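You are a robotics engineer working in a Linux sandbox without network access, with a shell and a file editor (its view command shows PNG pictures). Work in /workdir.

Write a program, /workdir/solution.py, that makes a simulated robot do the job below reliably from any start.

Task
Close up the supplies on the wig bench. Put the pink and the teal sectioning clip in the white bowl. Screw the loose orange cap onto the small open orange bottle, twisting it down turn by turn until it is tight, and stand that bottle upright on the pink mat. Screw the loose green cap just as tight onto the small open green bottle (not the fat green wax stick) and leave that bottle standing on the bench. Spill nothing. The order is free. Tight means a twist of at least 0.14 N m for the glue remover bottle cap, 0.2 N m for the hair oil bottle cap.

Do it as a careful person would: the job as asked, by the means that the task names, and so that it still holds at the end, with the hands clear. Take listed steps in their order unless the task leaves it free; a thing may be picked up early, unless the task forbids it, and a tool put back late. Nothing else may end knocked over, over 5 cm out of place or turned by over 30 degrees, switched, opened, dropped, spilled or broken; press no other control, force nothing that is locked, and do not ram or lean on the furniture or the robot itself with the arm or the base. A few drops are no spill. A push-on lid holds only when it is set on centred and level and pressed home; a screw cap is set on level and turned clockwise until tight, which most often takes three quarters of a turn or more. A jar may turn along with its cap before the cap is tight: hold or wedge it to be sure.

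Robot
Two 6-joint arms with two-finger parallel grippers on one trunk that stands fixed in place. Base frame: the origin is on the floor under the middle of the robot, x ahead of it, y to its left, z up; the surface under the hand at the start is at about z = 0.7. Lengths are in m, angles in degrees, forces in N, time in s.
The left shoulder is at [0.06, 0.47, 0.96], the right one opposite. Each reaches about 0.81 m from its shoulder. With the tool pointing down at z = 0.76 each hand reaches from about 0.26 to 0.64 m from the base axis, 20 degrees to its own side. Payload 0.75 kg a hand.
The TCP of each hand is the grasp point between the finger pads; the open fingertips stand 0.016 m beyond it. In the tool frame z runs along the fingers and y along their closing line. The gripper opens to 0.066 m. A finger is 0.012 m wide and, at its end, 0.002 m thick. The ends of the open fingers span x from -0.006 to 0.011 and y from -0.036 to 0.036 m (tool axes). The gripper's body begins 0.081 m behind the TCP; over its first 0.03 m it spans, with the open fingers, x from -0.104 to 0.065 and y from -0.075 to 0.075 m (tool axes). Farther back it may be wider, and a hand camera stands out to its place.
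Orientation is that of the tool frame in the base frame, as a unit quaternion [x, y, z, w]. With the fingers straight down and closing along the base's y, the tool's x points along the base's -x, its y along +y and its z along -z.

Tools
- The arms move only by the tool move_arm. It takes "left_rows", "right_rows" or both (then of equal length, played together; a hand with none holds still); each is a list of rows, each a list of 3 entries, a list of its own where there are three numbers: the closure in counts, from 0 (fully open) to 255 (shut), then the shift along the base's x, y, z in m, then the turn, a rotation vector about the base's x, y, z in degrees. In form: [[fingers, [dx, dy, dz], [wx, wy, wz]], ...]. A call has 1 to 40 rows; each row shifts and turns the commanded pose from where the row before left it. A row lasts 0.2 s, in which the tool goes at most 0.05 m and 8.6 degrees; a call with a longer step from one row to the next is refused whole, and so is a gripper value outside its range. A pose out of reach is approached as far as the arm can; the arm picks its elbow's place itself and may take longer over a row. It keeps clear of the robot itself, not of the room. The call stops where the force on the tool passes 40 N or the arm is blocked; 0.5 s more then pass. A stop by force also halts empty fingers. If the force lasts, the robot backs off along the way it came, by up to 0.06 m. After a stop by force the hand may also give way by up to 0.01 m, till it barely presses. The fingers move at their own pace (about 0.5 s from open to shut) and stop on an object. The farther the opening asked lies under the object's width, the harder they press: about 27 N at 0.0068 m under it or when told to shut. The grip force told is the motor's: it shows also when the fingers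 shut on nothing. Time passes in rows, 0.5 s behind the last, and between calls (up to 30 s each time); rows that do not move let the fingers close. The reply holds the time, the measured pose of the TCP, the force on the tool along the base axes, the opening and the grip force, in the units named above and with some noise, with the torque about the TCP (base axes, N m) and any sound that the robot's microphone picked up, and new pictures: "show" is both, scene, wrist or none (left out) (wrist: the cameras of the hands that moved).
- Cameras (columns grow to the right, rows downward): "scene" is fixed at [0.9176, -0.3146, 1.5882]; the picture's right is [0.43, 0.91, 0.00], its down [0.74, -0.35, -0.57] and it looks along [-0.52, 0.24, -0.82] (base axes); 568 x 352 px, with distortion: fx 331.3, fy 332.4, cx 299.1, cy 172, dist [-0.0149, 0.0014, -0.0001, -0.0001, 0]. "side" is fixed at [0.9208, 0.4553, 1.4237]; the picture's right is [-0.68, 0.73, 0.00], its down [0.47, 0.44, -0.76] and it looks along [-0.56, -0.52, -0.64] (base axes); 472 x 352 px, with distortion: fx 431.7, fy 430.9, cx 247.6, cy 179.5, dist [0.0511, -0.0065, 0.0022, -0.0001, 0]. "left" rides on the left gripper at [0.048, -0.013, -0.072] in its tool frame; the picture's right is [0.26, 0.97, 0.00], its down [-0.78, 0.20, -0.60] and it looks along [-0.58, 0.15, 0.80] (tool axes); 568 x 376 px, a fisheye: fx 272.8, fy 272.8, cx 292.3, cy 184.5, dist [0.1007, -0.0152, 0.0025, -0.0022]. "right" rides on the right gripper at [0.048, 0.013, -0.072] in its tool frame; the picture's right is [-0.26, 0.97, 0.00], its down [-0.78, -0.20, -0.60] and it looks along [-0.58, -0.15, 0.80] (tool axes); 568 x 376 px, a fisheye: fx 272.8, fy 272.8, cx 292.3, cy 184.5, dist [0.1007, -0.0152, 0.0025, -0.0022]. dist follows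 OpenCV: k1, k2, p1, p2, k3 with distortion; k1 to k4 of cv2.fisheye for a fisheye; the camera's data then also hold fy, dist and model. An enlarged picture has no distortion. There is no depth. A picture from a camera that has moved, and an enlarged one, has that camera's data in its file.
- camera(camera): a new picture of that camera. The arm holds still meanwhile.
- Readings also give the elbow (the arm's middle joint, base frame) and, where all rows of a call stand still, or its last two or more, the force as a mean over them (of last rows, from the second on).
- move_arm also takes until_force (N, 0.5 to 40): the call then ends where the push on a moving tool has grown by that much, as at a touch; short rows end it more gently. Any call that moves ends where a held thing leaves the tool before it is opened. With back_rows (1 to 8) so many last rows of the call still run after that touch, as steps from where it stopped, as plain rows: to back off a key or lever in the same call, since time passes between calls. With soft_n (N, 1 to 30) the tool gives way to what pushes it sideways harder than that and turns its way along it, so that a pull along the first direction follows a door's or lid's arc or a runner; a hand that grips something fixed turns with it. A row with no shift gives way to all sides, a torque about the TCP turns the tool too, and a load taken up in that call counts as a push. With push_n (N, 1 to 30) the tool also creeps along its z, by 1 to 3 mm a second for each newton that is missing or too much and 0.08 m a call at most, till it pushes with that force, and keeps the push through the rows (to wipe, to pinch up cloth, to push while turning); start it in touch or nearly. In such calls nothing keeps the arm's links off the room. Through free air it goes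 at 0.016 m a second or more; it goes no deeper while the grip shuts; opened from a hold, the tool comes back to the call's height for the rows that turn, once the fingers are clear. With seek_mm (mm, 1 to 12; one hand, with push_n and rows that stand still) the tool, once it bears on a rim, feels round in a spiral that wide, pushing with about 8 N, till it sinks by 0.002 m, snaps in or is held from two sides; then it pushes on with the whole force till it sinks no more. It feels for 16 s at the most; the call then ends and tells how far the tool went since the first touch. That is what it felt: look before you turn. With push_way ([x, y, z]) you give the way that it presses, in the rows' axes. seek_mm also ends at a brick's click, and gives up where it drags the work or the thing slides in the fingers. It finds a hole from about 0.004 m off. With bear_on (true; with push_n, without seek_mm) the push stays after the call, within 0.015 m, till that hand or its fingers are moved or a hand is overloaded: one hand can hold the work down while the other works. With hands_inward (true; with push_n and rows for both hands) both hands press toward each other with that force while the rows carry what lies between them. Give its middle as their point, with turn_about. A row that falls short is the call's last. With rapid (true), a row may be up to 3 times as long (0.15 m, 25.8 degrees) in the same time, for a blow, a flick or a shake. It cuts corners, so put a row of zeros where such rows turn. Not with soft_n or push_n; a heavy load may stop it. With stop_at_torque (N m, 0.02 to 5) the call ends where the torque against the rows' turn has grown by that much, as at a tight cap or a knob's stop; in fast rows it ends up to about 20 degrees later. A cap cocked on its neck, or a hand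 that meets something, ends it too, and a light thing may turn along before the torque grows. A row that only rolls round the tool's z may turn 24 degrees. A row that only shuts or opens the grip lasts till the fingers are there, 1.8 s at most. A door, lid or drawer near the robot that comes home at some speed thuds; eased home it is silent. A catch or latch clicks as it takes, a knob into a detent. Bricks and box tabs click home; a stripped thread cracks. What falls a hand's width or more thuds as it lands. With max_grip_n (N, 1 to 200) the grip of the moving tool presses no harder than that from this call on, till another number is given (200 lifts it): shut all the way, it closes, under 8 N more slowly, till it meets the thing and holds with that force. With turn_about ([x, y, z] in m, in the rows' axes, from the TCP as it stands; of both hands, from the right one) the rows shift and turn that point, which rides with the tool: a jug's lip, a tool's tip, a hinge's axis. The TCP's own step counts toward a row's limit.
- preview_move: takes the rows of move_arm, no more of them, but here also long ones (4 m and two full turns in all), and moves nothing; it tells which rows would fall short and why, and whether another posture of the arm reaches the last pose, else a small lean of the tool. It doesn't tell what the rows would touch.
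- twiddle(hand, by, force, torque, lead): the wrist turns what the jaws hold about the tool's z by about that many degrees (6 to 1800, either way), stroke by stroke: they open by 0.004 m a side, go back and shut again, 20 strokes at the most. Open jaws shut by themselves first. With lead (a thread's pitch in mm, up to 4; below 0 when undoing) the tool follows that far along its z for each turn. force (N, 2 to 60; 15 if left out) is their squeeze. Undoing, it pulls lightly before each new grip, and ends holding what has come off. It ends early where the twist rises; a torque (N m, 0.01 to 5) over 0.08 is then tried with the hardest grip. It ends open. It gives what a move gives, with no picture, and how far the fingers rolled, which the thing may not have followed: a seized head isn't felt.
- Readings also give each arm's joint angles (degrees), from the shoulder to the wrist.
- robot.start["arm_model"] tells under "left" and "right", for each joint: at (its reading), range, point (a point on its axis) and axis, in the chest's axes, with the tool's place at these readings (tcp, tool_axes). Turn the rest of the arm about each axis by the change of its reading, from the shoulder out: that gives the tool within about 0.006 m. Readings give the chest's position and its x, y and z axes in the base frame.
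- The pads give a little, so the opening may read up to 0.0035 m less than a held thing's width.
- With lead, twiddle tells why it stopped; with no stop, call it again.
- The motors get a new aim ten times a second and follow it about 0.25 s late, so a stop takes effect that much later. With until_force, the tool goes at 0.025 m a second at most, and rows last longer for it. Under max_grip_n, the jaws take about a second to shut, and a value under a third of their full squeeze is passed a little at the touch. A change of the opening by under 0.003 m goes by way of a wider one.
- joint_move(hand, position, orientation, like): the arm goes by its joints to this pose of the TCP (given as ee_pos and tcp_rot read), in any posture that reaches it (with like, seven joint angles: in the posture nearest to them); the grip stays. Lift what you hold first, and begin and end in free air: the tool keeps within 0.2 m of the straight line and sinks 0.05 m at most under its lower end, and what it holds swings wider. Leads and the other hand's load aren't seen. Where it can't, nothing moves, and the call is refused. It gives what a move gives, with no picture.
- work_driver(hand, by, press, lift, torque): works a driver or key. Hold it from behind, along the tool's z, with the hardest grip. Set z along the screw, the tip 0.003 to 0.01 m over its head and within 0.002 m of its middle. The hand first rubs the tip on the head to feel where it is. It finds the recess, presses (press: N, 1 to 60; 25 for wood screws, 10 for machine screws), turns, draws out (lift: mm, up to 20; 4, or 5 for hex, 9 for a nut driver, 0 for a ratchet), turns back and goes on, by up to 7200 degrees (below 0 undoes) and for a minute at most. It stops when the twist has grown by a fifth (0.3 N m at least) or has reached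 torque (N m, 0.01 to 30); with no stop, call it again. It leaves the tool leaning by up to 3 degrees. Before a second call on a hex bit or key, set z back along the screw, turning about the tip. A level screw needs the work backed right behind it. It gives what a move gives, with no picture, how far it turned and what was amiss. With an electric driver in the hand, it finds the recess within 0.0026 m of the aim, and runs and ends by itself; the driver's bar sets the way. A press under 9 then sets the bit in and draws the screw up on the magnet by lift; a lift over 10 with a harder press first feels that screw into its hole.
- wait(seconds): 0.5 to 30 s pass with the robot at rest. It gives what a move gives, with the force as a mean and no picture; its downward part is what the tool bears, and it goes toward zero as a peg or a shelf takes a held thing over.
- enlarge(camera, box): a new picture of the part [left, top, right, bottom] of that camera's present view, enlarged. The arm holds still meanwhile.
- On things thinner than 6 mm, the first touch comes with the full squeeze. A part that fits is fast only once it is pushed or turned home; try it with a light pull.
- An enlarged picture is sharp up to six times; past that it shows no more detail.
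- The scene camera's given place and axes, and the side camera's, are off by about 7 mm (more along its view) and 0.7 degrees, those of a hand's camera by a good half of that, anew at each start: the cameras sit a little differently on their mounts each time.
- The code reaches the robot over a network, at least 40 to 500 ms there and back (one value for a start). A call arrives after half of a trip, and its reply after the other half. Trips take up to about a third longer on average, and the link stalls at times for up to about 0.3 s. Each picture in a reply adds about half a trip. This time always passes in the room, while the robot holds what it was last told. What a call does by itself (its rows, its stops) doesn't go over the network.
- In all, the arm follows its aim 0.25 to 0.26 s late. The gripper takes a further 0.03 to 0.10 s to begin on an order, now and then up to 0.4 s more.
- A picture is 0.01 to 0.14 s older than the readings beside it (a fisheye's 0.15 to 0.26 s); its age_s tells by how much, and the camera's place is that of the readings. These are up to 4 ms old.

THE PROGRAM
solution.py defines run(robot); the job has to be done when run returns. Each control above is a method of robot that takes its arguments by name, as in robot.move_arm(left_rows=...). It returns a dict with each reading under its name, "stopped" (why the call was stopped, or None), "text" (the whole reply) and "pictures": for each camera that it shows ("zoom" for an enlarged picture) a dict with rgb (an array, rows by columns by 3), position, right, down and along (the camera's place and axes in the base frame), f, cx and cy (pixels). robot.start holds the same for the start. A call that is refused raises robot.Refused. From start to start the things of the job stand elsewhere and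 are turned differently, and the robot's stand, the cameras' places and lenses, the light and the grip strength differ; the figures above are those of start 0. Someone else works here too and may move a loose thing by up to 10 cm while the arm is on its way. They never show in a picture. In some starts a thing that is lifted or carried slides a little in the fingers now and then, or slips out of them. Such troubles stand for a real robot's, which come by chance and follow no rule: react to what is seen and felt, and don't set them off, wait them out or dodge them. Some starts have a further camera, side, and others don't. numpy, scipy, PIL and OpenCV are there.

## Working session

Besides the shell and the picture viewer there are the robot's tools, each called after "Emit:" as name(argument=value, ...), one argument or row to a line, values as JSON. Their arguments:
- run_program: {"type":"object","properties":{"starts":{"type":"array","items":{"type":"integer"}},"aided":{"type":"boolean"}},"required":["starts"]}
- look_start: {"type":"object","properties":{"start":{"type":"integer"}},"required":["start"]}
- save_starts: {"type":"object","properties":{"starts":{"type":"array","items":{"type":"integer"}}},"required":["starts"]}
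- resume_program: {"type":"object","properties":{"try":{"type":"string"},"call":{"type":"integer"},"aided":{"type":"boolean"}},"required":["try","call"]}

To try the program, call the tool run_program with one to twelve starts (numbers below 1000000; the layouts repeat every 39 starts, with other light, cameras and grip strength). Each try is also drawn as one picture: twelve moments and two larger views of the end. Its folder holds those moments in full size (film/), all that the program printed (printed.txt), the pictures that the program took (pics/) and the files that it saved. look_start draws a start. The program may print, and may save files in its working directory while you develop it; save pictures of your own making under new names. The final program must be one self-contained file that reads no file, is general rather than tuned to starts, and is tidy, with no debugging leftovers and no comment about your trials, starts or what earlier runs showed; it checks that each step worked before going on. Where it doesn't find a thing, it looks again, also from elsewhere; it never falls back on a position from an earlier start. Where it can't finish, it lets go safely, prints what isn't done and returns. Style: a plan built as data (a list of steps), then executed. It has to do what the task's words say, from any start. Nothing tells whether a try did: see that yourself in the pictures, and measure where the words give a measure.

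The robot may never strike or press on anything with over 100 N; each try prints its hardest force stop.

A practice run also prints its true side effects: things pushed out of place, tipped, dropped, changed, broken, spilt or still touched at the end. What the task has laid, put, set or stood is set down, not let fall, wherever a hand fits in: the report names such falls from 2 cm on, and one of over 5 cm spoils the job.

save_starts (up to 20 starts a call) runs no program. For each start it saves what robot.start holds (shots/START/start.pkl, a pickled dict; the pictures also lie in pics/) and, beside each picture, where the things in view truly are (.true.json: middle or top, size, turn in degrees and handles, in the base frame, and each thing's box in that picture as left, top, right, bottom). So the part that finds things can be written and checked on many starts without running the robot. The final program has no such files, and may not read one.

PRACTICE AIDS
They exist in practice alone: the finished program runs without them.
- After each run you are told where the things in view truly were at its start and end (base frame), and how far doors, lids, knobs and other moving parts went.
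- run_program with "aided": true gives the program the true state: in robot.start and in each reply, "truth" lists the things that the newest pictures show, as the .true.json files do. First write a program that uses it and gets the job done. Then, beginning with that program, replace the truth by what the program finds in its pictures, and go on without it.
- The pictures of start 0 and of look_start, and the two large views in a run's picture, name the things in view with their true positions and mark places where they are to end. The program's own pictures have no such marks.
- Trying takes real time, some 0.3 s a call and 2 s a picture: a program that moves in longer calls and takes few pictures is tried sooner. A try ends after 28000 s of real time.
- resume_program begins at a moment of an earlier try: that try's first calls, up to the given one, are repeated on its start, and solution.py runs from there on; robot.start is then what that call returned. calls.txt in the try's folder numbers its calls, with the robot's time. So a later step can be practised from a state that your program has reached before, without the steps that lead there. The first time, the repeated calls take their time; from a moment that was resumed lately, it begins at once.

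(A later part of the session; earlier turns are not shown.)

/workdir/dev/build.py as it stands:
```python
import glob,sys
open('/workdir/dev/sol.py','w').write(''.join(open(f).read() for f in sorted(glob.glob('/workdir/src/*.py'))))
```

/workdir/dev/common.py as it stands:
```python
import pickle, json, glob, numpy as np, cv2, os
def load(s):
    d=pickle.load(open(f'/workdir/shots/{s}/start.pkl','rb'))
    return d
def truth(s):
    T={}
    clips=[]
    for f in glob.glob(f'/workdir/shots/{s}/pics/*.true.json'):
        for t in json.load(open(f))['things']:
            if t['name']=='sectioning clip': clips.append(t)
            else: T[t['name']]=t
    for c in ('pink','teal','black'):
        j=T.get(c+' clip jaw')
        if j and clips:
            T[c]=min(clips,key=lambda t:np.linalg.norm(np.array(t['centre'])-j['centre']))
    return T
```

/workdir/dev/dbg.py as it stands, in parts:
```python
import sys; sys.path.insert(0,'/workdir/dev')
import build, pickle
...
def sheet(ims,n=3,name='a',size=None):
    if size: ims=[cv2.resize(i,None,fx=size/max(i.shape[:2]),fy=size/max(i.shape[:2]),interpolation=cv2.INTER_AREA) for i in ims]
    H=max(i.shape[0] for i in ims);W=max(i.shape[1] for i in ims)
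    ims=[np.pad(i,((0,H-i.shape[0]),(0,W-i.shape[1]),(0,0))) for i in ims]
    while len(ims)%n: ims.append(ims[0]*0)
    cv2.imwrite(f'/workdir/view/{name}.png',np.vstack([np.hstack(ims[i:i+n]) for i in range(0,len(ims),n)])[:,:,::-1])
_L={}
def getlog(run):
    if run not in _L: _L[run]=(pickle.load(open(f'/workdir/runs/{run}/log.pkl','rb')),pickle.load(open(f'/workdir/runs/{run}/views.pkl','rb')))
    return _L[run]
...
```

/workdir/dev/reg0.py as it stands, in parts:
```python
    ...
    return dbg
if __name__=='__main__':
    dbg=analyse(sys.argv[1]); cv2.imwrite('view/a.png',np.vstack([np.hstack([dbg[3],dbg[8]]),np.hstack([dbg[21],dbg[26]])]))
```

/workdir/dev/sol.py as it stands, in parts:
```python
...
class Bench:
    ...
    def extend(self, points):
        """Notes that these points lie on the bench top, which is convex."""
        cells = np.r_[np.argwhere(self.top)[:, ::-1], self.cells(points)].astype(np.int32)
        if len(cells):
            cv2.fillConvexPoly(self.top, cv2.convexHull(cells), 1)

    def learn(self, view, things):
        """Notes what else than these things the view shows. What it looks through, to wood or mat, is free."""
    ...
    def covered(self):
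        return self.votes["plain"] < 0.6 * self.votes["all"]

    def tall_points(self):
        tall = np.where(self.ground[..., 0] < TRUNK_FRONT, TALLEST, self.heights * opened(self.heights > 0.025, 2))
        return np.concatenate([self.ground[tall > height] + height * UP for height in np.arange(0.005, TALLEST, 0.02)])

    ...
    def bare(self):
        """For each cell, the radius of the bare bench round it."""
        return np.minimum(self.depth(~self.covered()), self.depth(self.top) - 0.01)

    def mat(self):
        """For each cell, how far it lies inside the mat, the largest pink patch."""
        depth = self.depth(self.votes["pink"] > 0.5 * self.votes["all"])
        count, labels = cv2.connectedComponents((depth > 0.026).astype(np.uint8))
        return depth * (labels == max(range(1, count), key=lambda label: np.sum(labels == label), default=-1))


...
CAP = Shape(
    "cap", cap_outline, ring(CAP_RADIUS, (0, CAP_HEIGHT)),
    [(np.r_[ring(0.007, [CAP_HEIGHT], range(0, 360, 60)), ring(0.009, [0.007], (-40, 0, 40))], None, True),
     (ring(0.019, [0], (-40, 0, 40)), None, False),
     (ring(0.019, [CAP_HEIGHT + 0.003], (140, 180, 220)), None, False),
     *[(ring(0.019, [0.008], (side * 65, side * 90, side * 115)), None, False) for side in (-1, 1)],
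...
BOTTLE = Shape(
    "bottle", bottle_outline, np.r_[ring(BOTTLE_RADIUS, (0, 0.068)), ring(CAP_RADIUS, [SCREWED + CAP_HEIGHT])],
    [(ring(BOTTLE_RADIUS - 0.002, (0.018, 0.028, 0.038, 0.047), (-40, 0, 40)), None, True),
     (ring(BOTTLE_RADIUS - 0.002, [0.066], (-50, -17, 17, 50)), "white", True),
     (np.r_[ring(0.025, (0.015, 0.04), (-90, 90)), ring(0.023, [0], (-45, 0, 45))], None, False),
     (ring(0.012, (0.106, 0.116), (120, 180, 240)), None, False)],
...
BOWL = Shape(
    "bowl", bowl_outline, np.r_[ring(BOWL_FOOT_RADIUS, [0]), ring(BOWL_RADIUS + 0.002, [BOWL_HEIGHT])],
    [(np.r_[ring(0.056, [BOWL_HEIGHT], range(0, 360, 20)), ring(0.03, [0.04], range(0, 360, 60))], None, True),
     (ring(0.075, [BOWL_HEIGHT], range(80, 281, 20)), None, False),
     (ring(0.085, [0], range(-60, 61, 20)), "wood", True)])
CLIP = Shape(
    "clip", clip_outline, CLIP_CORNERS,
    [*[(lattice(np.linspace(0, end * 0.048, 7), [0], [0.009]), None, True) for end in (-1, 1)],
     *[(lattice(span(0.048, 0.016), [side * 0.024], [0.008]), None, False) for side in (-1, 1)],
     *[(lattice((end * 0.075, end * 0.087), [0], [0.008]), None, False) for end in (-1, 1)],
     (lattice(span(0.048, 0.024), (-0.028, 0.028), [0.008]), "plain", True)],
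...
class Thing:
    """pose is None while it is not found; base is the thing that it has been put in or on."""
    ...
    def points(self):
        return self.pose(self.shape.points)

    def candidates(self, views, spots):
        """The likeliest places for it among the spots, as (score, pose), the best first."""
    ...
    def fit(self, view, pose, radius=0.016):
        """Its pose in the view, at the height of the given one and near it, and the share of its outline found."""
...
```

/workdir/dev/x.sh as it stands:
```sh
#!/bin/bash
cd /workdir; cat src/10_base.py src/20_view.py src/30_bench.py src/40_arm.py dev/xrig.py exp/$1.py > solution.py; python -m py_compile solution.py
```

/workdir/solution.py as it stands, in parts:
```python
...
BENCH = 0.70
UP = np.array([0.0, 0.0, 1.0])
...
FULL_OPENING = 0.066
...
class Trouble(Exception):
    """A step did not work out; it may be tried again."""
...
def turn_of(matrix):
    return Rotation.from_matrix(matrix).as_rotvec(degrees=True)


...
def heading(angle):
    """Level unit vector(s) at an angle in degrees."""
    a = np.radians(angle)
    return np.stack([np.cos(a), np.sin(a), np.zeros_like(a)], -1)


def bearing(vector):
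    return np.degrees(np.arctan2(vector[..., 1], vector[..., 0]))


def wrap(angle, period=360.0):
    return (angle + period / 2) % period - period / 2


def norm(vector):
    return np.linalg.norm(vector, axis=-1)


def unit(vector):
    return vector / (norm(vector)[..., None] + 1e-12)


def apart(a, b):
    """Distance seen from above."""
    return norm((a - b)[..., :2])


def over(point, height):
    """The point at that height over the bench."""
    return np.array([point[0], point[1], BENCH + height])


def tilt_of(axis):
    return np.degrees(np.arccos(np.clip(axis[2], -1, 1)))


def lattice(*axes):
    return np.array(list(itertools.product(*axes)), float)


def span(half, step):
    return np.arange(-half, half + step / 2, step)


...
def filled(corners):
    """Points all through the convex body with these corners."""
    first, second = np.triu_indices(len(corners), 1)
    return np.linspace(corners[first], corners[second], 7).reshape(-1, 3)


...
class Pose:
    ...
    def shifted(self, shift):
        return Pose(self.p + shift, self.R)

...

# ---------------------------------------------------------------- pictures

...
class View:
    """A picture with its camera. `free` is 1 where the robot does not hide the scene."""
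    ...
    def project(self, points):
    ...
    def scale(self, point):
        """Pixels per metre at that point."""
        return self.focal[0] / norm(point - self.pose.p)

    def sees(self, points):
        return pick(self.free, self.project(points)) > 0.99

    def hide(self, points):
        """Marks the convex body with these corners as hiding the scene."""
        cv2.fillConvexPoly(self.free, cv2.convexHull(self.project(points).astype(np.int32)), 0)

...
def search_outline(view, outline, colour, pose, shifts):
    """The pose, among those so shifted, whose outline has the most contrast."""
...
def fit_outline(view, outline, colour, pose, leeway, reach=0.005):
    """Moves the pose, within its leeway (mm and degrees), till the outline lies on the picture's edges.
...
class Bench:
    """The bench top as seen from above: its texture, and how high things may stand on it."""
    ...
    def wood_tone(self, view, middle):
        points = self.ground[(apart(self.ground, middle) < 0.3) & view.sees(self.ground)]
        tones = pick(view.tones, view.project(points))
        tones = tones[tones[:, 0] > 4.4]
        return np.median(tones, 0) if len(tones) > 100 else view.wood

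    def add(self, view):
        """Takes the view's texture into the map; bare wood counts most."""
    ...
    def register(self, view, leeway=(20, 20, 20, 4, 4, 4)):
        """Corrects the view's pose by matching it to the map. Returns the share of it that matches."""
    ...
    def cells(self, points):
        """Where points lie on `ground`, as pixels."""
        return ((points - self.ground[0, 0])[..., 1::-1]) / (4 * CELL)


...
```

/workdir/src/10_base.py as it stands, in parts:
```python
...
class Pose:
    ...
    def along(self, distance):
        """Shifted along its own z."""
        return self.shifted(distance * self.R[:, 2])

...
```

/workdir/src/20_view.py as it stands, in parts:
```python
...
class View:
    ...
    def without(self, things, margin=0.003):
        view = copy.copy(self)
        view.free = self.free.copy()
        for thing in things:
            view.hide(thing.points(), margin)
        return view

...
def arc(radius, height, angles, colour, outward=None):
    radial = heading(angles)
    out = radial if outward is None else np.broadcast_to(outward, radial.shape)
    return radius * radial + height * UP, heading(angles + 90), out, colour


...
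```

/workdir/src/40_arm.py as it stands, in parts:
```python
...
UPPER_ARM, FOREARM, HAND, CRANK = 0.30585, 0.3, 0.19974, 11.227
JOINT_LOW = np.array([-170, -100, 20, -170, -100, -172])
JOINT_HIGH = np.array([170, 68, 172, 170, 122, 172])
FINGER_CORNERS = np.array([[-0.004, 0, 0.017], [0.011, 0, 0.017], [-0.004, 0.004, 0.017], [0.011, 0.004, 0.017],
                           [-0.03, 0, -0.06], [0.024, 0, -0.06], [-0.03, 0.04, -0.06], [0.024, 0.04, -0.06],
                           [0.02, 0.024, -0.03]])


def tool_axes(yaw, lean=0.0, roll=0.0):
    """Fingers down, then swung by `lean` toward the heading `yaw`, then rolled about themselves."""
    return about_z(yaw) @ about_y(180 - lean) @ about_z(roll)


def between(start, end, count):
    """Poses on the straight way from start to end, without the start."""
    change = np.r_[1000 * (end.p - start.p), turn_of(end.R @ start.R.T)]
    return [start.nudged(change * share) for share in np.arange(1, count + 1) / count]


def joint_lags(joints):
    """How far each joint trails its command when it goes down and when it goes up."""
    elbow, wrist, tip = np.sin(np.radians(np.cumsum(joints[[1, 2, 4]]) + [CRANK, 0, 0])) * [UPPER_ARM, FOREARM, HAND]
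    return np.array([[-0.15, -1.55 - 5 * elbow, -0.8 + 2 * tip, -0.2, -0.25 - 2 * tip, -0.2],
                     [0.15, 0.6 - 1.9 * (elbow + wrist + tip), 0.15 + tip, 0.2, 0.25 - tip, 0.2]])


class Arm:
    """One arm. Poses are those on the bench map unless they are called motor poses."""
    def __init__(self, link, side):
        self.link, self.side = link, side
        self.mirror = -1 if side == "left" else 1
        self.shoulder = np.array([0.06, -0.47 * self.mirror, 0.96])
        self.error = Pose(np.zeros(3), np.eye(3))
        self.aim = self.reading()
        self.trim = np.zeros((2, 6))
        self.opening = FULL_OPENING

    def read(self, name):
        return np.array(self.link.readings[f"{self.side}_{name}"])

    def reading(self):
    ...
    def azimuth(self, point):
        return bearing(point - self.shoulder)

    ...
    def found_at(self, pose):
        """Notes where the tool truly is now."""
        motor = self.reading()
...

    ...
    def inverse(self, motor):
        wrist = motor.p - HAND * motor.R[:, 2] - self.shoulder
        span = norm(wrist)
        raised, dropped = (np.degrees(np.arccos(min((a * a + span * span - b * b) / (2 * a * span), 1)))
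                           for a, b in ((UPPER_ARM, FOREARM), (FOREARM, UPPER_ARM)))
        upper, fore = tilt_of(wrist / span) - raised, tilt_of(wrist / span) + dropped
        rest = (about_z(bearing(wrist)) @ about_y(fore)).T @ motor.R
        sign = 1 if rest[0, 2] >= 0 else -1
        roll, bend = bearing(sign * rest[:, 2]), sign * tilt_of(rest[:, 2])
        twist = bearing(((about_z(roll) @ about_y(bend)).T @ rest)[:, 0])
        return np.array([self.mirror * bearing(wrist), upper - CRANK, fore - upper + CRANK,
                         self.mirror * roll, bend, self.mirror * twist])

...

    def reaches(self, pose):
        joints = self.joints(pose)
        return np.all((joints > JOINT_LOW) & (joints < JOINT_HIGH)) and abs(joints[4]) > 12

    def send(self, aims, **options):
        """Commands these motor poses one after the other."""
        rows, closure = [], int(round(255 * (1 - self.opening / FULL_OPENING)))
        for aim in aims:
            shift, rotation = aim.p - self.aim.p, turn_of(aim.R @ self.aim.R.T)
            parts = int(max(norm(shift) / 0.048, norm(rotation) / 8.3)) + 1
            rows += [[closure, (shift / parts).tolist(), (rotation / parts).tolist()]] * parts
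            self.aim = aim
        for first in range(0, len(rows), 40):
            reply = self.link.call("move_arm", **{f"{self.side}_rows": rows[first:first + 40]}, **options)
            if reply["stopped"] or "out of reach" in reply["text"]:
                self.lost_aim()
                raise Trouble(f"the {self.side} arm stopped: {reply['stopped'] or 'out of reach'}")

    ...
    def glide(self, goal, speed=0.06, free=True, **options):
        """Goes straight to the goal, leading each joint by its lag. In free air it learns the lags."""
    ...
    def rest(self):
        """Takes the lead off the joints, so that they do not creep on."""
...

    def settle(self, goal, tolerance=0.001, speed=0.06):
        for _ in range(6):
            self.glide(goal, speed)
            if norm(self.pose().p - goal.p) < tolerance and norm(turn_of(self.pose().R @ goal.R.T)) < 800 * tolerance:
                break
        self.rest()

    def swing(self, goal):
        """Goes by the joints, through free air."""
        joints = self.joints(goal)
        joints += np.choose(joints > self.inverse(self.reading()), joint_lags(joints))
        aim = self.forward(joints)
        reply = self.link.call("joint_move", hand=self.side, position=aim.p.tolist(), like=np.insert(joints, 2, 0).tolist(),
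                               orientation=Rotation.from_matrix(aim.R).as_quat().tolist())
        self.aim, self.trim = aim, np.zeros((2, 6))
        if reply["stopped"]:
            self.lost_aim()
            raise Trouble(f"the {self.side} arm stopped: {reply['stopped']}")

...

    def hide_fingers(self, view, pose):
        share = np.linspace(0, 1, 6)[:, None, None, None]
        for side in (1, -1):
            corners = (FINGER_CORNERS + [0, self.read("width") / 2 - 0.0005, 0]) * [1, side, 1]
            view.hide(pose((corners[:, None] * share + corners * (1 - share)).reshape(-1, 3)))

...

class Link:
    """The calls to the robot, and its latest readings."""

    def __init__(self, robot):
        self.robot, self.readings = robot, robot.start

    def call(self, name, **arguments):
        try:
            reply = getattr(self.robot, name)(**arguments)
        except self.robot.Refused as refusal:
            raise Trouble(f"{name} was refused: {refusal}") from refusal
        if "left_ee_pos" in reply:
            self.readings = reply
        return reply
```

```bash
cd /workdir && python - <<'EOF'
s=open('src/40_arm.py').read()
s=s.replace('''                           [0.02, 0.024, -0.03]])
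''','''                           [0.02, 0.024, -0.03]])
FINGER_BALLS = np.array([[0.003, 0.001, 0.011, 0.006], [0.003, 0.004, 0, 0.008], [0.002, 0.008, -0.015, 0.013],
                         [0, 0.013, -0.032, 0.018], [-0.003, 0.02, -0.055, 0.026]])
HAND_BALLS = np.array([[0.048, 0.01, -0.08, 0.022], [0, 0.055, -0.1, 0.025], [0, 0.02, -0.1, 0.03]])
WRIST_BALLS = np.array([[-0.08, 0, -0.11, 0.03], [0, 0, -0.14, 0.04], [0, 0, -0.2, 0.04]])
TRAVEL_HEIGHT = 0.16
''')
s=s.replace('''def joint_lags(joints):''','''def traced(poses):
    """The way through these poses in short steps."""
    steps = poses[:1]
    for start, end in zip(poses, poses[1:]):
        steps += between(start, end, int(max(norm(end.p - start.p) / 0.015, norm(turn_of(end.R @ start.R.T)) / 8)) + 1)
    return steps


def sideways(tool):
    return tool.R[2, 2] > -0.3


def way_out(tool):
    """Where the fingers are just clear of what they were round, and where the hand is clear of everything."""
    near = tool.along(-0.035)
    rise = max(BENCH + TRAVEL_HEIGHT - near.p[2], 0)
    return near, near.shifted(rise * UP) if sideways(tool) else near.along(rise / tool.R[2, 2])


def hand_balls(opening):
    """Balls (x, y, z, radius) in the tool frame that make up a hand."""
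    half = np.r_[FINGER_BALLS + [0, opening / 2, 0, 0], HAND_BALLS]
    return np.r_[half, half * [1, -1, 1, 1], WRIST_BALLS]


def surfaces(balls):
    """Points on each of the balls."""
    return balls[:, None, :3] + balls[:, None, 3:] * unit(lattice(*[(-1, 0, 1)] * 3))


def joint_lags(joints):''')
s=s.replace('''        self.opening = FULL_OPENING

''','''        self.opening = FULL_OPENING
        self.mount = None  # the camera in the tool frame
        self.held, self.load = None, None  # the carried thing, and its pose in the tool frame

''')
old=s[s.index("    def reaches(self"):s.index("    def send(self")]
s=s.replace(old,'''    def reaches(self, pose, spare=0.0):
        joints = self.joints(pose.shifted(spare * heading(self.azimuth(pose.p))))
        bend = -joints[4] if sideways(pose) else joints[4]
        return bend > 12 and np.all((joints > JOINT_LOW) & (joints < JOINT_HIGH))

    def strain(self, pose):
        """A cost for a twisted wrist and a stretched arm."""
        joints = self.joints(pose)
        return (0.3 * (joints[5] / 90) ** 2 + 0.3 * (joints[3] / 45) ** 2
                + max(joints[1] - 62, 0) ** 2 / 30 + max(45 - joints[2], 0) ** 2 / 400)

    def lookout(self, inward, distance=0.33, lean=-10):
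        """A pose high over the bench, turned by that angle toward the other arm."""
        yaw = self.mirror * inward
        return Pose(over(self.shoulder + distance * heading(yaw), 0.32), tool_axes(yaw, lean))

''')
s=s.replace('''        span = norm(wrist)
        raised, dropped = (np.degrees(np.arccos(min((a * a + span * span - b * b) / (2 * a * span), 1)))''','''        reach = norm(wrist)
        raised, dropped = (np.degrees(np.arccos(min((a * a + reach * reach - b * b) / (2 * a * reach), 1)))''').replace("wrist / span","wrist / reach")
old=s[s.index("    def settle(self"):s.index("    def swing(self")]
s=s.replace(old,'''    def is_at(self, goal, tolerance):
        pose = self.pose()
        return norm((pose.p - goal.p) * [1, 1, 0.7]) < tolerance and norm(turn_of(pose.R @ goal.R.T)) < 800 * tolerance

    def settle(self, goal, tolerance=0.0015, speed=0.06):
        for _ in range(6):
            self.glide(goal, speed)
            if self.is_at(goal, tolerance):
                break
        self.rest()

''')
old=s[s.index("    def hide_fingers(self"):s.index("class Link")]
s=s.replace(old,'''    def grips(self, thing):
        return -0.005 < self.read("width") - thing.shape.width < 0.002

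    def fingers(self):
        """Points all through each finger."""
        corners = FINGER_CORNERS + [0, self.read("width") / 2 - 0.0005, 0]
        return [self.pose()(filled(corners * [1, side, 1])) for side in (1, -1)]

    def body(self):
        """Points on each of the balls that make up the arm."""
        pose, elbow = self.pose(), self.read("elbow")
        links = np.r_[np.linspace(self.shoulder, elbow, 7), np.linspace(elbow, pose.along(-HAND).p, 7)]
        return np.r_[surfaces(np.c_[links, np.full(len(links), 0.05)]), pose(surfaces(hand_balls(self.read("width"))))]


''')
open('src/40_arm.py','w').write(s)
EOF
cat > src/50_eyes.py <<'EOF'
# ---------------------------------------------------------------- looking

LEAST_MATCH = 0.12
LEAST_SUPPORT = {"cap": 0.6, "bottle": 0.4, "bowl": 0.45, "clip": 0.5}


class Eyes:
    """Takes the pictures, and keeps the bench map and the poses of the things and the hands up to date."""

    def __init__(self, link, arms, things):
        self.link, self.arms, self.things = link, {arm.side: arm for arm in arms}, things
        self.bench, self.wood = Bench(), {}
        pictures = link.readings["pictures"]
        middle = over(np.mean([arm.pose().p for arm in arms], 0) + [0.15, 0, 0], 0)
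        for arm in arms:
            view = View(pictures[arm.side])
            tool = search_outline(view, finger_outline, "dark", arm.pose(), lattice(*[span(0.009, 0.0015)] * 3))
            tool, _ = fit_outline(view, finger_outline, "dark", tool, np.array([3, 3, 3, 0, 0, 0]), 0.003)
            arm.mount = tool.inverse() @ view.pose
        self.latest = {camera: self.view_of(pictures[camera], camera) for camera in ("scene", *self.arms)}
        for camera, view in self.latest.items():
            view.wood = self.wood[camera] = self.bench.wood_tone(view, middle)
        self.map_bench(self.latest["scene"], middle)

    def view_of(self, picture, camera):
        view = View(picture, camera)
        view.wood = self.wood.get(camera, view.wood)
        if camera in self.arms:
            view.pose = self.arms[camera].pose() @ self.arms[camera].mount
        for side, arm in self.arms.items():
            for part in arm.fingers() if side == camera else arm.body():
                view.hide(part, 0 if side == camera else 0.001)
        return view

    def enlarged(self, camera, centre, half):
        size = self.latest[camera].free.shape[::-1]
        centre = np.clip(centre, 0, size)
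        box = np.clip([centre - half, centre + half], 0, size).astype(int).ravel().tolist()
        return self.view_of(self.link.call("enlarge", camera=camera, box=box)["pictures"]["zoom"], camera)

    def zoom(self, camera, point, radius):
        """An enlarged picture of what lies within that radius of the point."""
        lens = copy.copy(self.latest[camera])
        if camera in self.arms:
            lens.pose = self.arms[camera].pose() @ self.arms[camera].mount
        return self.enlarged(camera, lens.project(point), max(radius * lens.scale(point), 24))

    def map_bench(self, scene, middle):
        size = np.array(scene.free.shape[::-1])
        half = 0.22 * scene.scale(middle) * size / size[0]
        for centre in scene.project(middle) + 2 * half * lattice((-1, 0, 1), (-1, 0, 1)):
            if np.all((centre > -half / 2) & (centre < size + half / 2)):
                self.bench.add(self.enlarged("scene", centre, half + 4))

    def known(self):
        return [thing for thing in self.things if thing.pose]

    def view(self, camera, mapping=False):
        """A new picture. That of a hand's camera also tells where the hand is."""
        view = self.latest[camera] = self.view_of(self.link.call("camera", camera=camera)["pictures"][camera], camera)
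        if camera in self.arms:
            arm = self.arms[camera]
            share, matched = self.bench.register(view)
            if share > LEAST_MATCH:
                arm.found_at(view.pose @ arm.mount.inverse())
                if mapping:
                    self.bench.extend(matched)
                    self.bench.add(view)
            view.pose = arm.pose() @ arm.mount
        return view

    def inspect(self, camera, thing, pose):
        """Fits the thing's outline to an enlarged picture of that place."""
        shape = thing.shape
        close = self.zoom(camera, pose.along(shape.height / 2).p, max(shape.radius, shape.height / 2) + 0.02)
        return thing.fit(close.without([arm.held for arm in self.arms.values() if arm.held], 0.001), pose)

    def find(self, thing, views):
        """Looks for the thing where it was, and then wherever the views show something like it."""
        others = [other for other in self.known() if other is not thing and other.shape is not BOWL]
        views = [view.without(others) for view in views]
        spots = lattice(np.arange(0.15, 0.82, 0.003), np.arange(-0.75, 0.6, 0.003), [BENCH])
        found = self.confirm(thing, views, [(1, thing.pose)]) if thing.pose else None
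        if thing.pose:
            spots = spots[apart(spots, thing.pose.p) < 0.3]
        return found or self.confirm(thing, views, thing.candidates(views, spots))

    def confirm(self, thing, views, candidates):
        """The best of the candidates whose outline shows in a close look, or None."""
        best, found = 0.0, None
        for score, pose in candidates:
            middle = pose.along(thing.shape.height / 2).p
            showing = [view for view in views if view.sees(pose(thing.shape.points)).mean() > 0.8 and score > best]
            for view in sorted(showing, key=lambda view: -view.scale(middle))[:2]:
                fitted, support = self.inspect(view.camera, thing, pose)
                if support > LEAST_SUPPORT[thing.shape.name]:
                    best, found = max((best, found), (score * support, fitted), key=lambda pair: pair[0])
                    break
        return found

    def measure(self, arm, thing):
        """Measures with the hand's camera where the thing stands."""
        view = self.view(arm.side)
        pose, support = self.inspect(arm.side, thing, thing.pose)
        if support < LEAST_SUPPORT[thing.shape.name]:
            raise Trouble(f"{thing} does not show where it was")
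        thing.pose = pose
        self.bench.learn(view, self.known())


EOF
cat > src/90_tmp.py <<'EOF'
def run(robot):
    link=Link(robot); arms=[Arm(link,s) for s in('left','right')]
    things=[Thing('white',BOWL),Thing('orange',BOTTLE),Thing('green',BOTTLE),Thing('orange',CAP),Thing('green',CAP),Thing('teal',CLIP),Thing('pink',CLIP)]
    eyes=Eyes(link,arms,things)
    for k in range(2):
        if k:
            for a in arms: a.swing(a.lookout(20)); a.rest()
        views=[eyes.view(c,True) for c in('scene','left','right')]
        for t in things:
            t.pose=eyes.find(t,views) or t.pose
        for v in views: eyes.bench.learn(v,eyes.known())
EOF
cat > dev/wrap.py <<'EOF'


# ======== dev logging
import pickle as _pk, time as _time, traceback as _tb
np.set_printoptions(precision=3, suppress=True, linewidth=200)
LOG=[]; T={}; OBJ={}; _F=[None]; _D=[0]
TN={'white bowl':'tint bowl','pink clip':'pink clip jaw','teal clip':'teal clip jaw','orange bottle':'glue remover bottle','green bottle':'hair oil bottle','orange cap':'glue remover bottle cap','green cap':'hair oil bottle cap'}
def out(*a): print('%d'%(len(LOG)-1),' '*_D[0],*a,file=_F[0],flush=True)
def fmt(x):
    if isinstance(x,Pose):
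        z=x.R[:,2]
        if z[2]>.5: return '(%.4f %.4f %.4f y%.0f t%.0f)'%(*x.p,bearing(x.R[:,0]),tilt_of(z))
        return '(%.4f %.4f %.4f y%.0f l%.0f)'%(*x.p,wrap(bearing(x.R[:,1])-90),-np.degrees(np.arcsin(x.R[2,0])))
    if isinstance(x,Arm): return x.side
    if isinstance(x,Thing): return str(x)[4:]
    if isinstance(x,(float,np.floating)): return '%.3g'%x
    if isinstance(x,(list,tuple)): return '['+' '.join(map(fmt,x))+']' if len(x)<6 else '[%d]'%len(x)
    if isinstance(x,np.ndarray): return str(x) if x.size<7 else '<%d>'%len(x)
    if x is None or isinstance(x,(str,int,bool,np.bool_)): return str(x)
    return '_'
def note(d):
    for t in d.get('truth') or []:
        n=t['name']; o=T.get(n); T[n]=t
def tr(th):
    t=T.get(TN[str(th)[4:]]); return 'true %s y%s t%s'%(t['centre'],t.get('yaw'),t.get('tilt')) if t else ''
_call=Link.call
def _lc(s,name,**k):
    d=_call(s,name,**k); LOG.append((name,k,d)); note(d)
    e=' | '.join(l[:200] for l in d['text'].split('\n') if not l.startswith(('left_','right_','chest','truth','clock')) and 'allow a turn' not in l)
    if name not in('camera','enlarge') and (e or d['stopped']): out('!!',name,d['stopped'],e)
    return d
Link.call=_lc
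def spy(cls,name,nest=False,tail=None):
    f=getattr(cls,name,None)
    if f is None: return
    def g(s,*a,**k):
        OBJ[cls.__name__]=s; t0=_time.process_time()
        if nest: out('>',name,*map(fmt,a)); _D[0]+=1
        try: r=f(s,*a,**k)
        except Trouble as e:
            if not hasattr(e,'told'): e.told=1; out('XX',name,*map(fmt,a),e)
            raise
        finally: _D[0]-=nest
        dt=_time.process_time()-t0
        if not nest: out(name,*[fmt(x) for x in a if fmt(x)!='_'],'->',fmt(r),tail(s,*a) if tail else '','%.0fs'%dt if dt>2 else '')
        return r
    setattr(cls,name,g)
_reg=Bench.register
def _rg(s,v): r=_reg(s,v); OBJ['share']=r[0]; return r
Bench.register=_rg
spy(Eyes,'view',tail=lambda s,c,*a: '%.2f %s %s'%(OBJ['share'],(s.arms[c].error.p*1e3).round(1),turn_of(s.arms[c].error.R).round(1)) if c!='scene' else '')
spy(Eyes,'inspect',tail=lambda s,c,t,*a: tr(t)); spy(Thing,'candidates')
spy(Arm,'settle',tail=lambda s,g,*a: '%s e%s %.1f'%(s.side,((s.pose().p-g.p)*1e3).round(1),norm(turn_of(s.pose().R@g.R.T))))
spy(Arm,'grip',tail=lambda s,*a: '%s w%s f%s'%(s.side,s.read('width'),s.read('gripper_force')))
exec(open('/workdir/dev/spies.py').read())
VIEWS={}
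_vo=Eyes.view_of
def _v(s,p,c): v=_vo(s,p,c); VIEWS[len(LOG)-1]=v if OBJ.get('keep') else None; return v
Eyes.view_of=_v
_run=run
def run(robot,path='trace.txt'):
    LOG.clear(); T.clear(); VIEWS.clear(); LOG.append(('start',{},robot.start)); note(robot.start); _F[0]=open(path,'w'); _D[0]=0
    try: _run(robot)
    except Exception:
        out(_tb.format_exc()); raise
    finally:
        if path=='trace.txt': _pk.dump(LOG,open('log.pkl','wb'))
EOF
echo "" > dev/spies.py
cat > dev/b.sh <<'EOF'
#!/bin/bash
# dev build (with logging); "final" builds the plain program
cd /workdir; if [ "$1" = final ]; then cat src/*.py > solution.py; else cat src/*.py dev/wrap.py > solution.py; fi; python -m py_compile solution.py
EOF
chmod +x dev/b.sh
cat > dev/replay.py <<'EOF'
import sys,glob,pickle,types,os
os.environ['OMP_NUM_THREADS']='1'
src=''.join(open(f).read() for f in sorted(glob.glob('/workdir/src/*.py')))+open('/workdir/dev/wrap.py').read()
open('/workdir/dev/solw.py','w').write(src); sys.path.insert(0,'/workdir/dev')
import solw
from solw import *
class End(BaseException): pass
def logof(run): return pickle.load(open(glob.glob(f'/workdir/runs/{run}/log.pkl')[-1],'rb'))
class Fake:
    class Refused(Exception): pass
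    def __init__(s,log,upto): s.log=log; s.i=0; s.start=log[0][2]; s.upto=upto
    def __getattr__(s,name):
        def f(**k):
            s.i+=1
            if s.i>=len(s.log) or s.i>s.upto: raise End
            n,kk,d=s.log[s.i]
            if n!=name or kk.get('camera')!=k.get('camera'): print('diverged at',s.i,n,name); raise End
            return d
        return f
def replay(run,upto=10**9):
    OBJ['keep']=1
    try: solw.run(Fake(logof(run),upto),'/tmp/trace.txt')
    except End: pass
    return OBJ
def sheet(ims,n=3,name='a',size=None):
    if size: ims=[cv2.resize(i,None,fx=size/max(i.shape[:2]),fy=size/max(i.shape[:2]),interpolation=cv2.INTER_AREA) for i in ims]
    H=max(i.shape[0] for i in ims);W=max(i.shape[1] for i in ims)
    ims=[np.pad(i,((0,H-i.shape[0]),(0,W-i.shape[1]),(0,0))) for i in ims]
    while len(ims)%n: ims.append(ims[0]*0)
    cv2.imwrite(f'/workdir/view/{name}.png',np.vstack([np.hstack(ims[i:i+n]) for i in range(0,len(ims),n)])[:,:,::-1])
def label(im,t): im=im.copy(); cv2.putText(im,str(t),(5,22),0,.7,(255,255,0),2); return im
def draw(v,outline,colour,pose,im=None,col=(0,0,255)):
    im=v.rgb.copy() if im is None else im
    for pts,*_ in outline(colour,pose.inverse()(v.pose.p)):
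        for u in v.project(pose(pts)): cv2.circle(im,tuple(np.round(u).astype(int)),1,col,-1)
    return im
def mapim(e):
    b=e.bench; im=np.zeros(b.heights.shape+(3,),np.uint8); im[b.top>0]=70; im[b.bare()>.026]=(0,120,0); im[b.covered()]=(200,200,0); im[b.mat()>0]=(255,100,200)
    for p in b.tall_points():
        c=np.round(b.cells(p)).astype(int); im[c[1],c[0]]=(min(255,80+(p[2]-.7)*1400),0,0)
    im=cv2.resize(im,None,fx=2,fy=2,interpolation=0)
    for t in e.known(): cv2.polylines(im,[cv2.convexHull((b.cells(t.points())*2+1).astype(np.int32))],True,{'white':(255,255,255),'orange':(255,150,0),'green':(0,255,0),'teal':(0,255,255),'pink':(255,0,255)}[t.colour])
    return im[:,20:480]
EOF
dev/b.sh; df -h /workdir | tail -1
```

```text
/dev/vda        252G  2.1G   80G   3% /
```

Emit:
run_program(
  starts=[1],
  aided=true,
)

```text
start 1: the program ran to its end; ended at 29 s after 39 calls; force stops 0; side effects: none; picture: runs/016_start1/film.png
truly, at the start (base frame, m): sectioning clip middle [0.306, 0.273, 0.705], turned 123.0 degrees; tint bowl middle [0.256, -0.091, 0.729], turned -90.0 degrees; sectioning clip middle [0.299, -0.214, 0.705], turned 14.0 degrees; glue remover bottle middle [0.488, 0.221, 0.746], turned -58.0 degrees; heat mat top [0.63, -0.12, 0.703], turned 82.0 degrees; hair oil bottle middle [0.513, 0.068, 0.746], turned -57.0 degrees; pink clip jaw middle [0.306, 0.273, 0.712], turned to -0.0 degrees (shut 0.0, open 28.0); teal clip jaw middle [0.299, -0.214, 0.712], turned to -0.0 degrees (shut 0.0, open 28.0); black clip jaw middle [0.518, 0.36, 0.712], turned to -0.0 degrees (shut 0.0, open 28.0); sectioning clip middle [0.519, 0.36, 0.705], turned -1.0 degrees; wax stick cap middle [0.66, 0.33, 0.806],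 turned -78.0 degrees; hot comb cord middle [0.437, -0.262, 0.721]; glue remover bottle cap middle [0.59, 0.18, 0.708], turned -90.0 degrees; hair oil bottle cap middle [0.58, 0.1, 0.708], turned -90.0 degrees; green hair wax stick middle [0.66, 0.33, 0.758], turned -78.0 degrees
truly, at the end (base frame, m): sectioning clip middle [0.306, 0.273, 0.705], turned 123.0 degrees; tint bowl middle [0.256, -0.091, 0.729], turned -90.0 degrees; sectioning clip middle [0.299, -0.214, 0.705], turned 14.0 degrees; glue remover bottle middle [0.488, 0.221, 0.746], turned -58.0 degrees; heat mat top [0.63, -0.12, 0.703], turned 82.0 degrees; hair oil bottle middle [0.513, 0.068, 0.746], turned -57.0 degrees; hot comb dial middle [0.501, -0.325, 0.732], turned to 0.0 degrees (shut 0.0, open 240.0); pink clip jaw middle [0.306, 0.273, 0.712], turned to -0.0 degrees (shut 0.0, open 28.0); hot comb cord middle [0.437, -0.262, 0.721]; electric hot comb middle [0.507, -0.343, 0.717], turned -90.0 degrees; black clip jaw middle [0.518, 0.36, 0.712], turned to -0.0 degrees (shut 0.0, open 28.0); teal clip jaw middle [0.299, -0.214, 0.712], turned to -0.0 degrees (shut 0.0, open 28.0); sectioning clip middle [0.519, 0.36, 0.705], turned -1.0 degrees; wax stick cap middle [0.66, 0.33, 0.806], turned -78.0 degrees; tint brush middle [0.483, 0.575, 0.703], turned -87.0 degrees; green hair wax stick middle [0.66, 0.33, 0.758], turned -78.0 degrees
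truly, parts that move: pink clip jaw turns from 0 (shut) to 28 (open) degrees: -0 at the start, -0 to -0 on the way, -0 at the end; teal clip jaw turns from 0 (shut) to 28 (open) degrees: -0 at the start, -0 to -0 on the way, -0 at the end; black clip jaw turns from 0 (shut) to 28 (open) degrees: -0 at the start, -0 to -0 on the way, -0 at the end; green wax stick twist base turns from 0 (shut) to 540 (open) degrees: -0 at the start, -0 to -0 on the way, -0 at the end; hot comb dial turns from 0 (shut) to 240 (open) degrees: 0 at the start, 0 to 0 on the way, 0 at the end
```

```bash
cd /workdir && cat runs/016_start1/trace.txt
```

```text
10  view scene True -> _  
11  view left True -> _ 0.62 [-4.  14.5  7.5] [-1.2 -0.4  1.7] 2s
12  view right True -> _ 0.60 [7.6 2.9 8. ] [ 4.2 -0.3 -3.8] 2s
12  candidates [_ _ _] <100800> -> [[0.935 (0.2640 -0.0750 0.7000 y0 t0)]]  
13  inspect right white bowl (0.2640 -0.0750 0.7000 y0 t0) -> [(0.2613 -0.0776 0.7000 y0 t0) 0.409] true [0.256, -0.091, 0.729] y-90.0 t0 
14  inspect scene white bowl (0.2640 -0.0750 0.7000 y0 t0) -> [(0.2605 -0.0851 0.7000 y0 t0) 0.333] true [0.256, -0.091, 0.729] y-90.0 t0 
14  candidates [_ _ _] <100800> -> [[0.964 (0.4950 0.2340 0.7000 y0 t0)]]  
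15  inspect left orange bottle (0.4950 0.2340 0.7000 y0 t0) -> [(0.4988 0.2355 0.7000 y-0 t0) 0.941] true [0.488, 0.221, 0.746] y-58.0 t0 
15  candidates [_ _ _] <100800> -> [[0.944 (0.5190 0.0780 0.7000 y0 t0)]]  
16  inspect scene green bottle (0.5190 0.0780 0.7000 y0 t0) -> [(0.5216 0.0787 0.7000 y0 t0) 0.923] true [0.513, 0.068, 0.746] y-57.0 t0 
16  candidates [_ _ _] <100800> -> [[0.855 (0.6000 0.1950 0.7000 y0 t0)]]  
17  inspect left orange cap (0.6000 0.1950 0.7000 y0 t0) -> [(0.6023 0.1931 0.7000 y-0 t0) 1] true [0.59, 0.18, 0.708] y-90.0 t0 
17  candidates [_ _ _] <100800> -> [[0.938 (0.5910 0.1110 0.7000 y0 t0)]]  
18  inspect scene green cap (0.5910 0.1110 0.7000 y0 t0) -> [(0.5902 0.1113 0.7000 y0 t0) 1] true [0.58, 0.1, 0.708] y-90.0 t0 
18  candidates [_ _ _] <100800> -> [[0.951 (0.2970 -0.2070 0.7000 y10 t0)]]  
19  inspect right teal clip (0.2970 -0.2070 0.7000 y10 t0) -> [(0.3044 -0.2050 0.7000 y10 t0) 0.448] true [0.299, -0.214, 0.712] yNone tNone 
20  inspect scene teal clip (0.2970 -0.2070 0.7000 y10 t0) -> [(0.3038 -0.2072 0.7000 y11 t0) 0.448] true [0.299, -0.214, 0.712] yNone tNone 
20  candidates [_ _ _] <100800> -> [[0.965 (0.3180 0.2850 0.7000 y115 t0)] [0.819 (0.6450 0.4620 0.7000 y85 t0)]]  4s
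21  inspect left pink clip (0.3180 0.2850 0.7000 y115 t0) -> [(0.3156 0.2885 0.7000 y-59 t0) 0.497] true [0.306, 0.273, 0.712] yNone tNone 
22  inspect right pink clip (0.3180 0.2850 0.7000 y115 t0) -> [(0.3157 0.2890 0.7000 y-61 t0) 0.433] true [0.306, 0.273, 0.712] yNone tNone 
23  inspect scene pink clip (0.6450 0.4620 0.7000 y85 t0) -> [(0.6439 0.4716 0.7000 y-90 t0) 0.497] true [0.306, 0.273, 0.712] yNone tNone 
28  view scene True -> _  
29  view left True -> _ 0.67 [ 2.  16.4  6.1] [-1.1 -0.7  1.8] 
30  view right True -> _ 0.61 [3.9 9.5 5. ] [ 4.4 -0.2 -4.8] 
30  candidates [_ _ _] <100800> -> [[0.932 (0.2670 -0.0780 0.7000 y0 t0)]]  
31  inspect right white bowl (0.2670 -0.0780 0.7000 y0 t0) -> [(0.2607 -0.0781 0.7000 y0 t0) 0.45] true [0.256, -0.091, 0.729] y-90.0 t0 
32  inspect scene white bowl (0.2670 -0.0780 0.7000 y0 t0) -> [(0.2592 -0.0845 0.7000 y-0 t0) 0.425] true [0.256, -0.091, 0.729] y-90.0 t0 
33  inspect left orange bottle (0.4988 0.2355 0.7000 y-0 t0) -> [(0.4995 0.2354 0.7000 y-0 t0) 0.949] true [0.488, 0.221, 0.746] y-58.0 t0 
33  candidates [_ _ _] <31419> -> []  
34  inspect left orange cap (0.6023 0.1931 0.7000 y-0 t0) -> [(0.6029 0.1931 0.7000 y-0 t0) 1] true [0.59, 0.18, 0.708] y-90.0 t0 
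34  candidates [_ _ _] <29384> -> [[0.467 (0.5940 0.1140 0.7000 y0 t0)]]  
34  candidates [_ _ _] <100800> -> [[0.947 (0.3060 -0.2010 0.7000 y10 t0)]]  
35  inspect right teal clip (0.3060 -0.2010 0.7000 y10 t0) -> [(0.3019 -0.2067 0.7000 y-171 t0) 0.493] true [0.299, -0.214, 0.712] yNone tNone 
36  inspect scene teal clip (0.3060 -0.2010 0.7000 y10 t0) -> [(0.3041 -0.2089 0.7000 y-175 t0) 0.433] true [0.299, -0.214, 0.712] yNone tNone 
36  candidates [_ _ _] <100800> -> [[0.904 (0.3180 0.2790 0.7000 y120 t0)] [0.756 (0.6420 0.4650 0.7000 y85 t0)] [0.579 (0.6960 -0.4410 0.7000 y0 t0)]]  3s
37  inspect left pink clip (0.3180 0.2790 0.7000 y120 t0) -> [(0.3164 0.2908 0.7000 y-60 t0) 0.538] true [0.306, 0.273, 0.712] yNone tNone 
38  inspect scene pink clip (0.6420 0.4650 0.7000 y85 t0) -> [(0.6438 0.4717 0.7000 y-90 t0) 0.513] true [0.306, 0.273, 0.712] yNone tNone 
39  inspect right pink clip (0.6960 -0.4410 0.7000 y0 t0) -> [(0.6891 -0.4317 0.7000 y-2 t0) 0.497] true [0.306, 0.273, 0.712] yNone tNone 
```

```bash
cd /workdir && cat >> dev/replay.py <<'EOF'
FITS={}
_fit=Thing.fit
def _f(s,v,p,*a,**k): r=_fit(s,v,p,*a,**k); FITS[len(LOG)-1]=(v,copy.copy(s),p,r); return r
Thing.fit=_f
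def fitim(i):
    if i not in FITS:
        v=VIEWS[i]; im=v.rgb.copy()
    else: v,t,p,(P,s)=FITS[i]; im=draw(v,t.shape.outline,t.colour,P)
    im[cv2.Canny((v.free*255).astype(np.uint8),50,100)>0]=(255,0,0)
    return label(im,'%d %.2f'%(i,s) if i in FITS else i)
if __name__=='__main__':
    I=list(map(int,sys.argv[2:])); O=replay(sys.argv[1],max(map(abs,I)))
    sheet([fitim(i) if i>0 else mapim(O['Eyes']) for i in I],3,size=460)
EOF
python dev/replay.py 016_start1 13 14 19 20 21 23 29 30 -39
```

```text
(no output)
```

View /workdir/view/a.png

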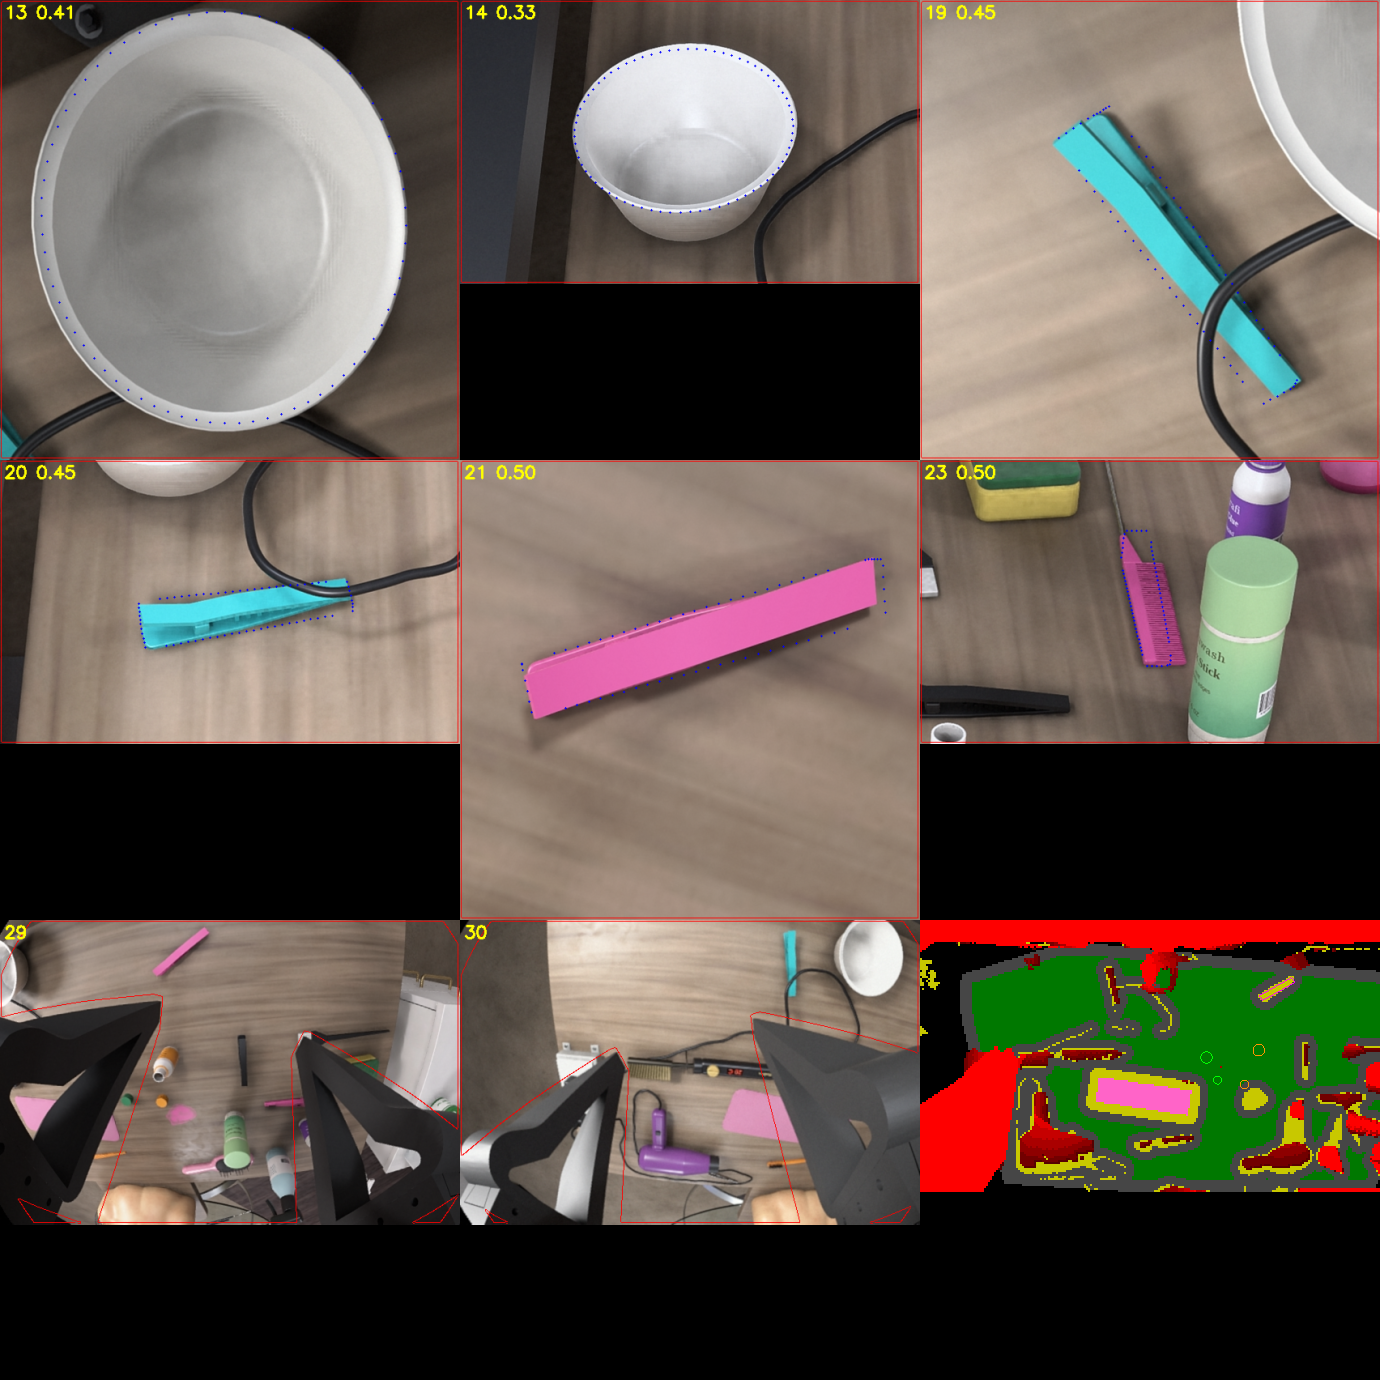

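```bash
cd /workdir && cat > dev/t_clip.py <<'EOF'
from replay import *
import common, collections
S=collections.defaultdict(collections.Counter)
for s in range(40):
    for n,t in common.truth(s).items():
        if n in('tint bowl','pink','teal','glue remover bottle','hair oil bottle','hair oil bottle cap','heat mat'): S[n][tuple(t['size'])]+=1
print(dict(S))
replay('016_start1')
ims=[]
for i,yaw in ((20,11),(36,11),(22,120),(19,11),(35,11),(21,120)):
    v,t,p,(P,s)=FITS[i]; c=v.project(P.p); k=int(v.scale(P.p)*.13)
    ims.append(cv2.resize(cv2.getRectSubPix(v.rgb,(k,k),tuple(map(float,c))),(460,460),interpolation=cv2.INTER_CUBIC))
sheet(ims,3)
for i in (13,14,31,32):
    v,t,p,(P,s)=FITS[i]
    for R in (.0645,.066,.0675,.069):
        o=lambda c,e:[arc(R,.0565,np.arange(0.,360,5),'light')]
        Q=search_outline(v,o,'white',p,lattice(span(.016,.002),span(.016,.002),[0])); Q,s=fit_outline(v,o,'white',Q,np.array([5,5,0,0,0,0])); print(i,R,Q.p,round(s,2),end='; ')
    print()
EOF
python dev/t_clip.py
```

```text
{'tint bowl': Counter({(0.132, 0.129, 0.057): 40}), 'glue remover bottle': Counter({(0.034, 0.034, 0.093): 40}), 'heat mat': Counter({(0.31, 0.116): 40}), 'hair oil bottle': Counter({(0.034, 0.034, 0.093): 40}), 'hair oil bottle cap': Counter({(0.024, 0.024, 0.016): 36}), 'pink': Counter({(0.11, 0.015, 0.01): 40}), 'teal': Counter({(0.11, 0.015, 0.01): 40})}
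13 0.0645 [ 0.261 -0.078  0.7  ] 0.42; 13 0.066 [ 0.262 -0.08   0.7  ] 0.88; 13 0.0675 [ 0.263 -0.08   0.7  ] 0.29; 13 0.069 [ 0.259 -0.081  0.7  ] 0.4; 
14 0.0645 [ 0.26  -0.085  0.7  ] 0.35; 14 0.066 [ 0.261 -0.083  0.7  ] 0.74; 14 0.0675 [ 0.261 -0.082  0.7  ] 0.62; 14 0.069 [ 0.259 -0.084  0.7  ] 0.43; 
31 0.0645 [ 0.261 -0.078  0.7  ] 0.47; 31 0.066 [ 0.261 -0.08   0.7  ] 0.6; 31 0.0675 [ 0.263 -0.081  0.7  ] 0.48; 31 0.069 [ 0.264 -0.082  0.7  ] 0.3; 
32 0.0645 [ 0.259 -0.084  0.7  ] 0.41; 32 0.066 [ 0.261 -0.083  0.7  ] 0.76; 32 0.0675 [ 0.262 -0.083  0.7  ] 0.72; 32 0.069 [ 0.264 -0.083  0.7  ] 0.49; 
```

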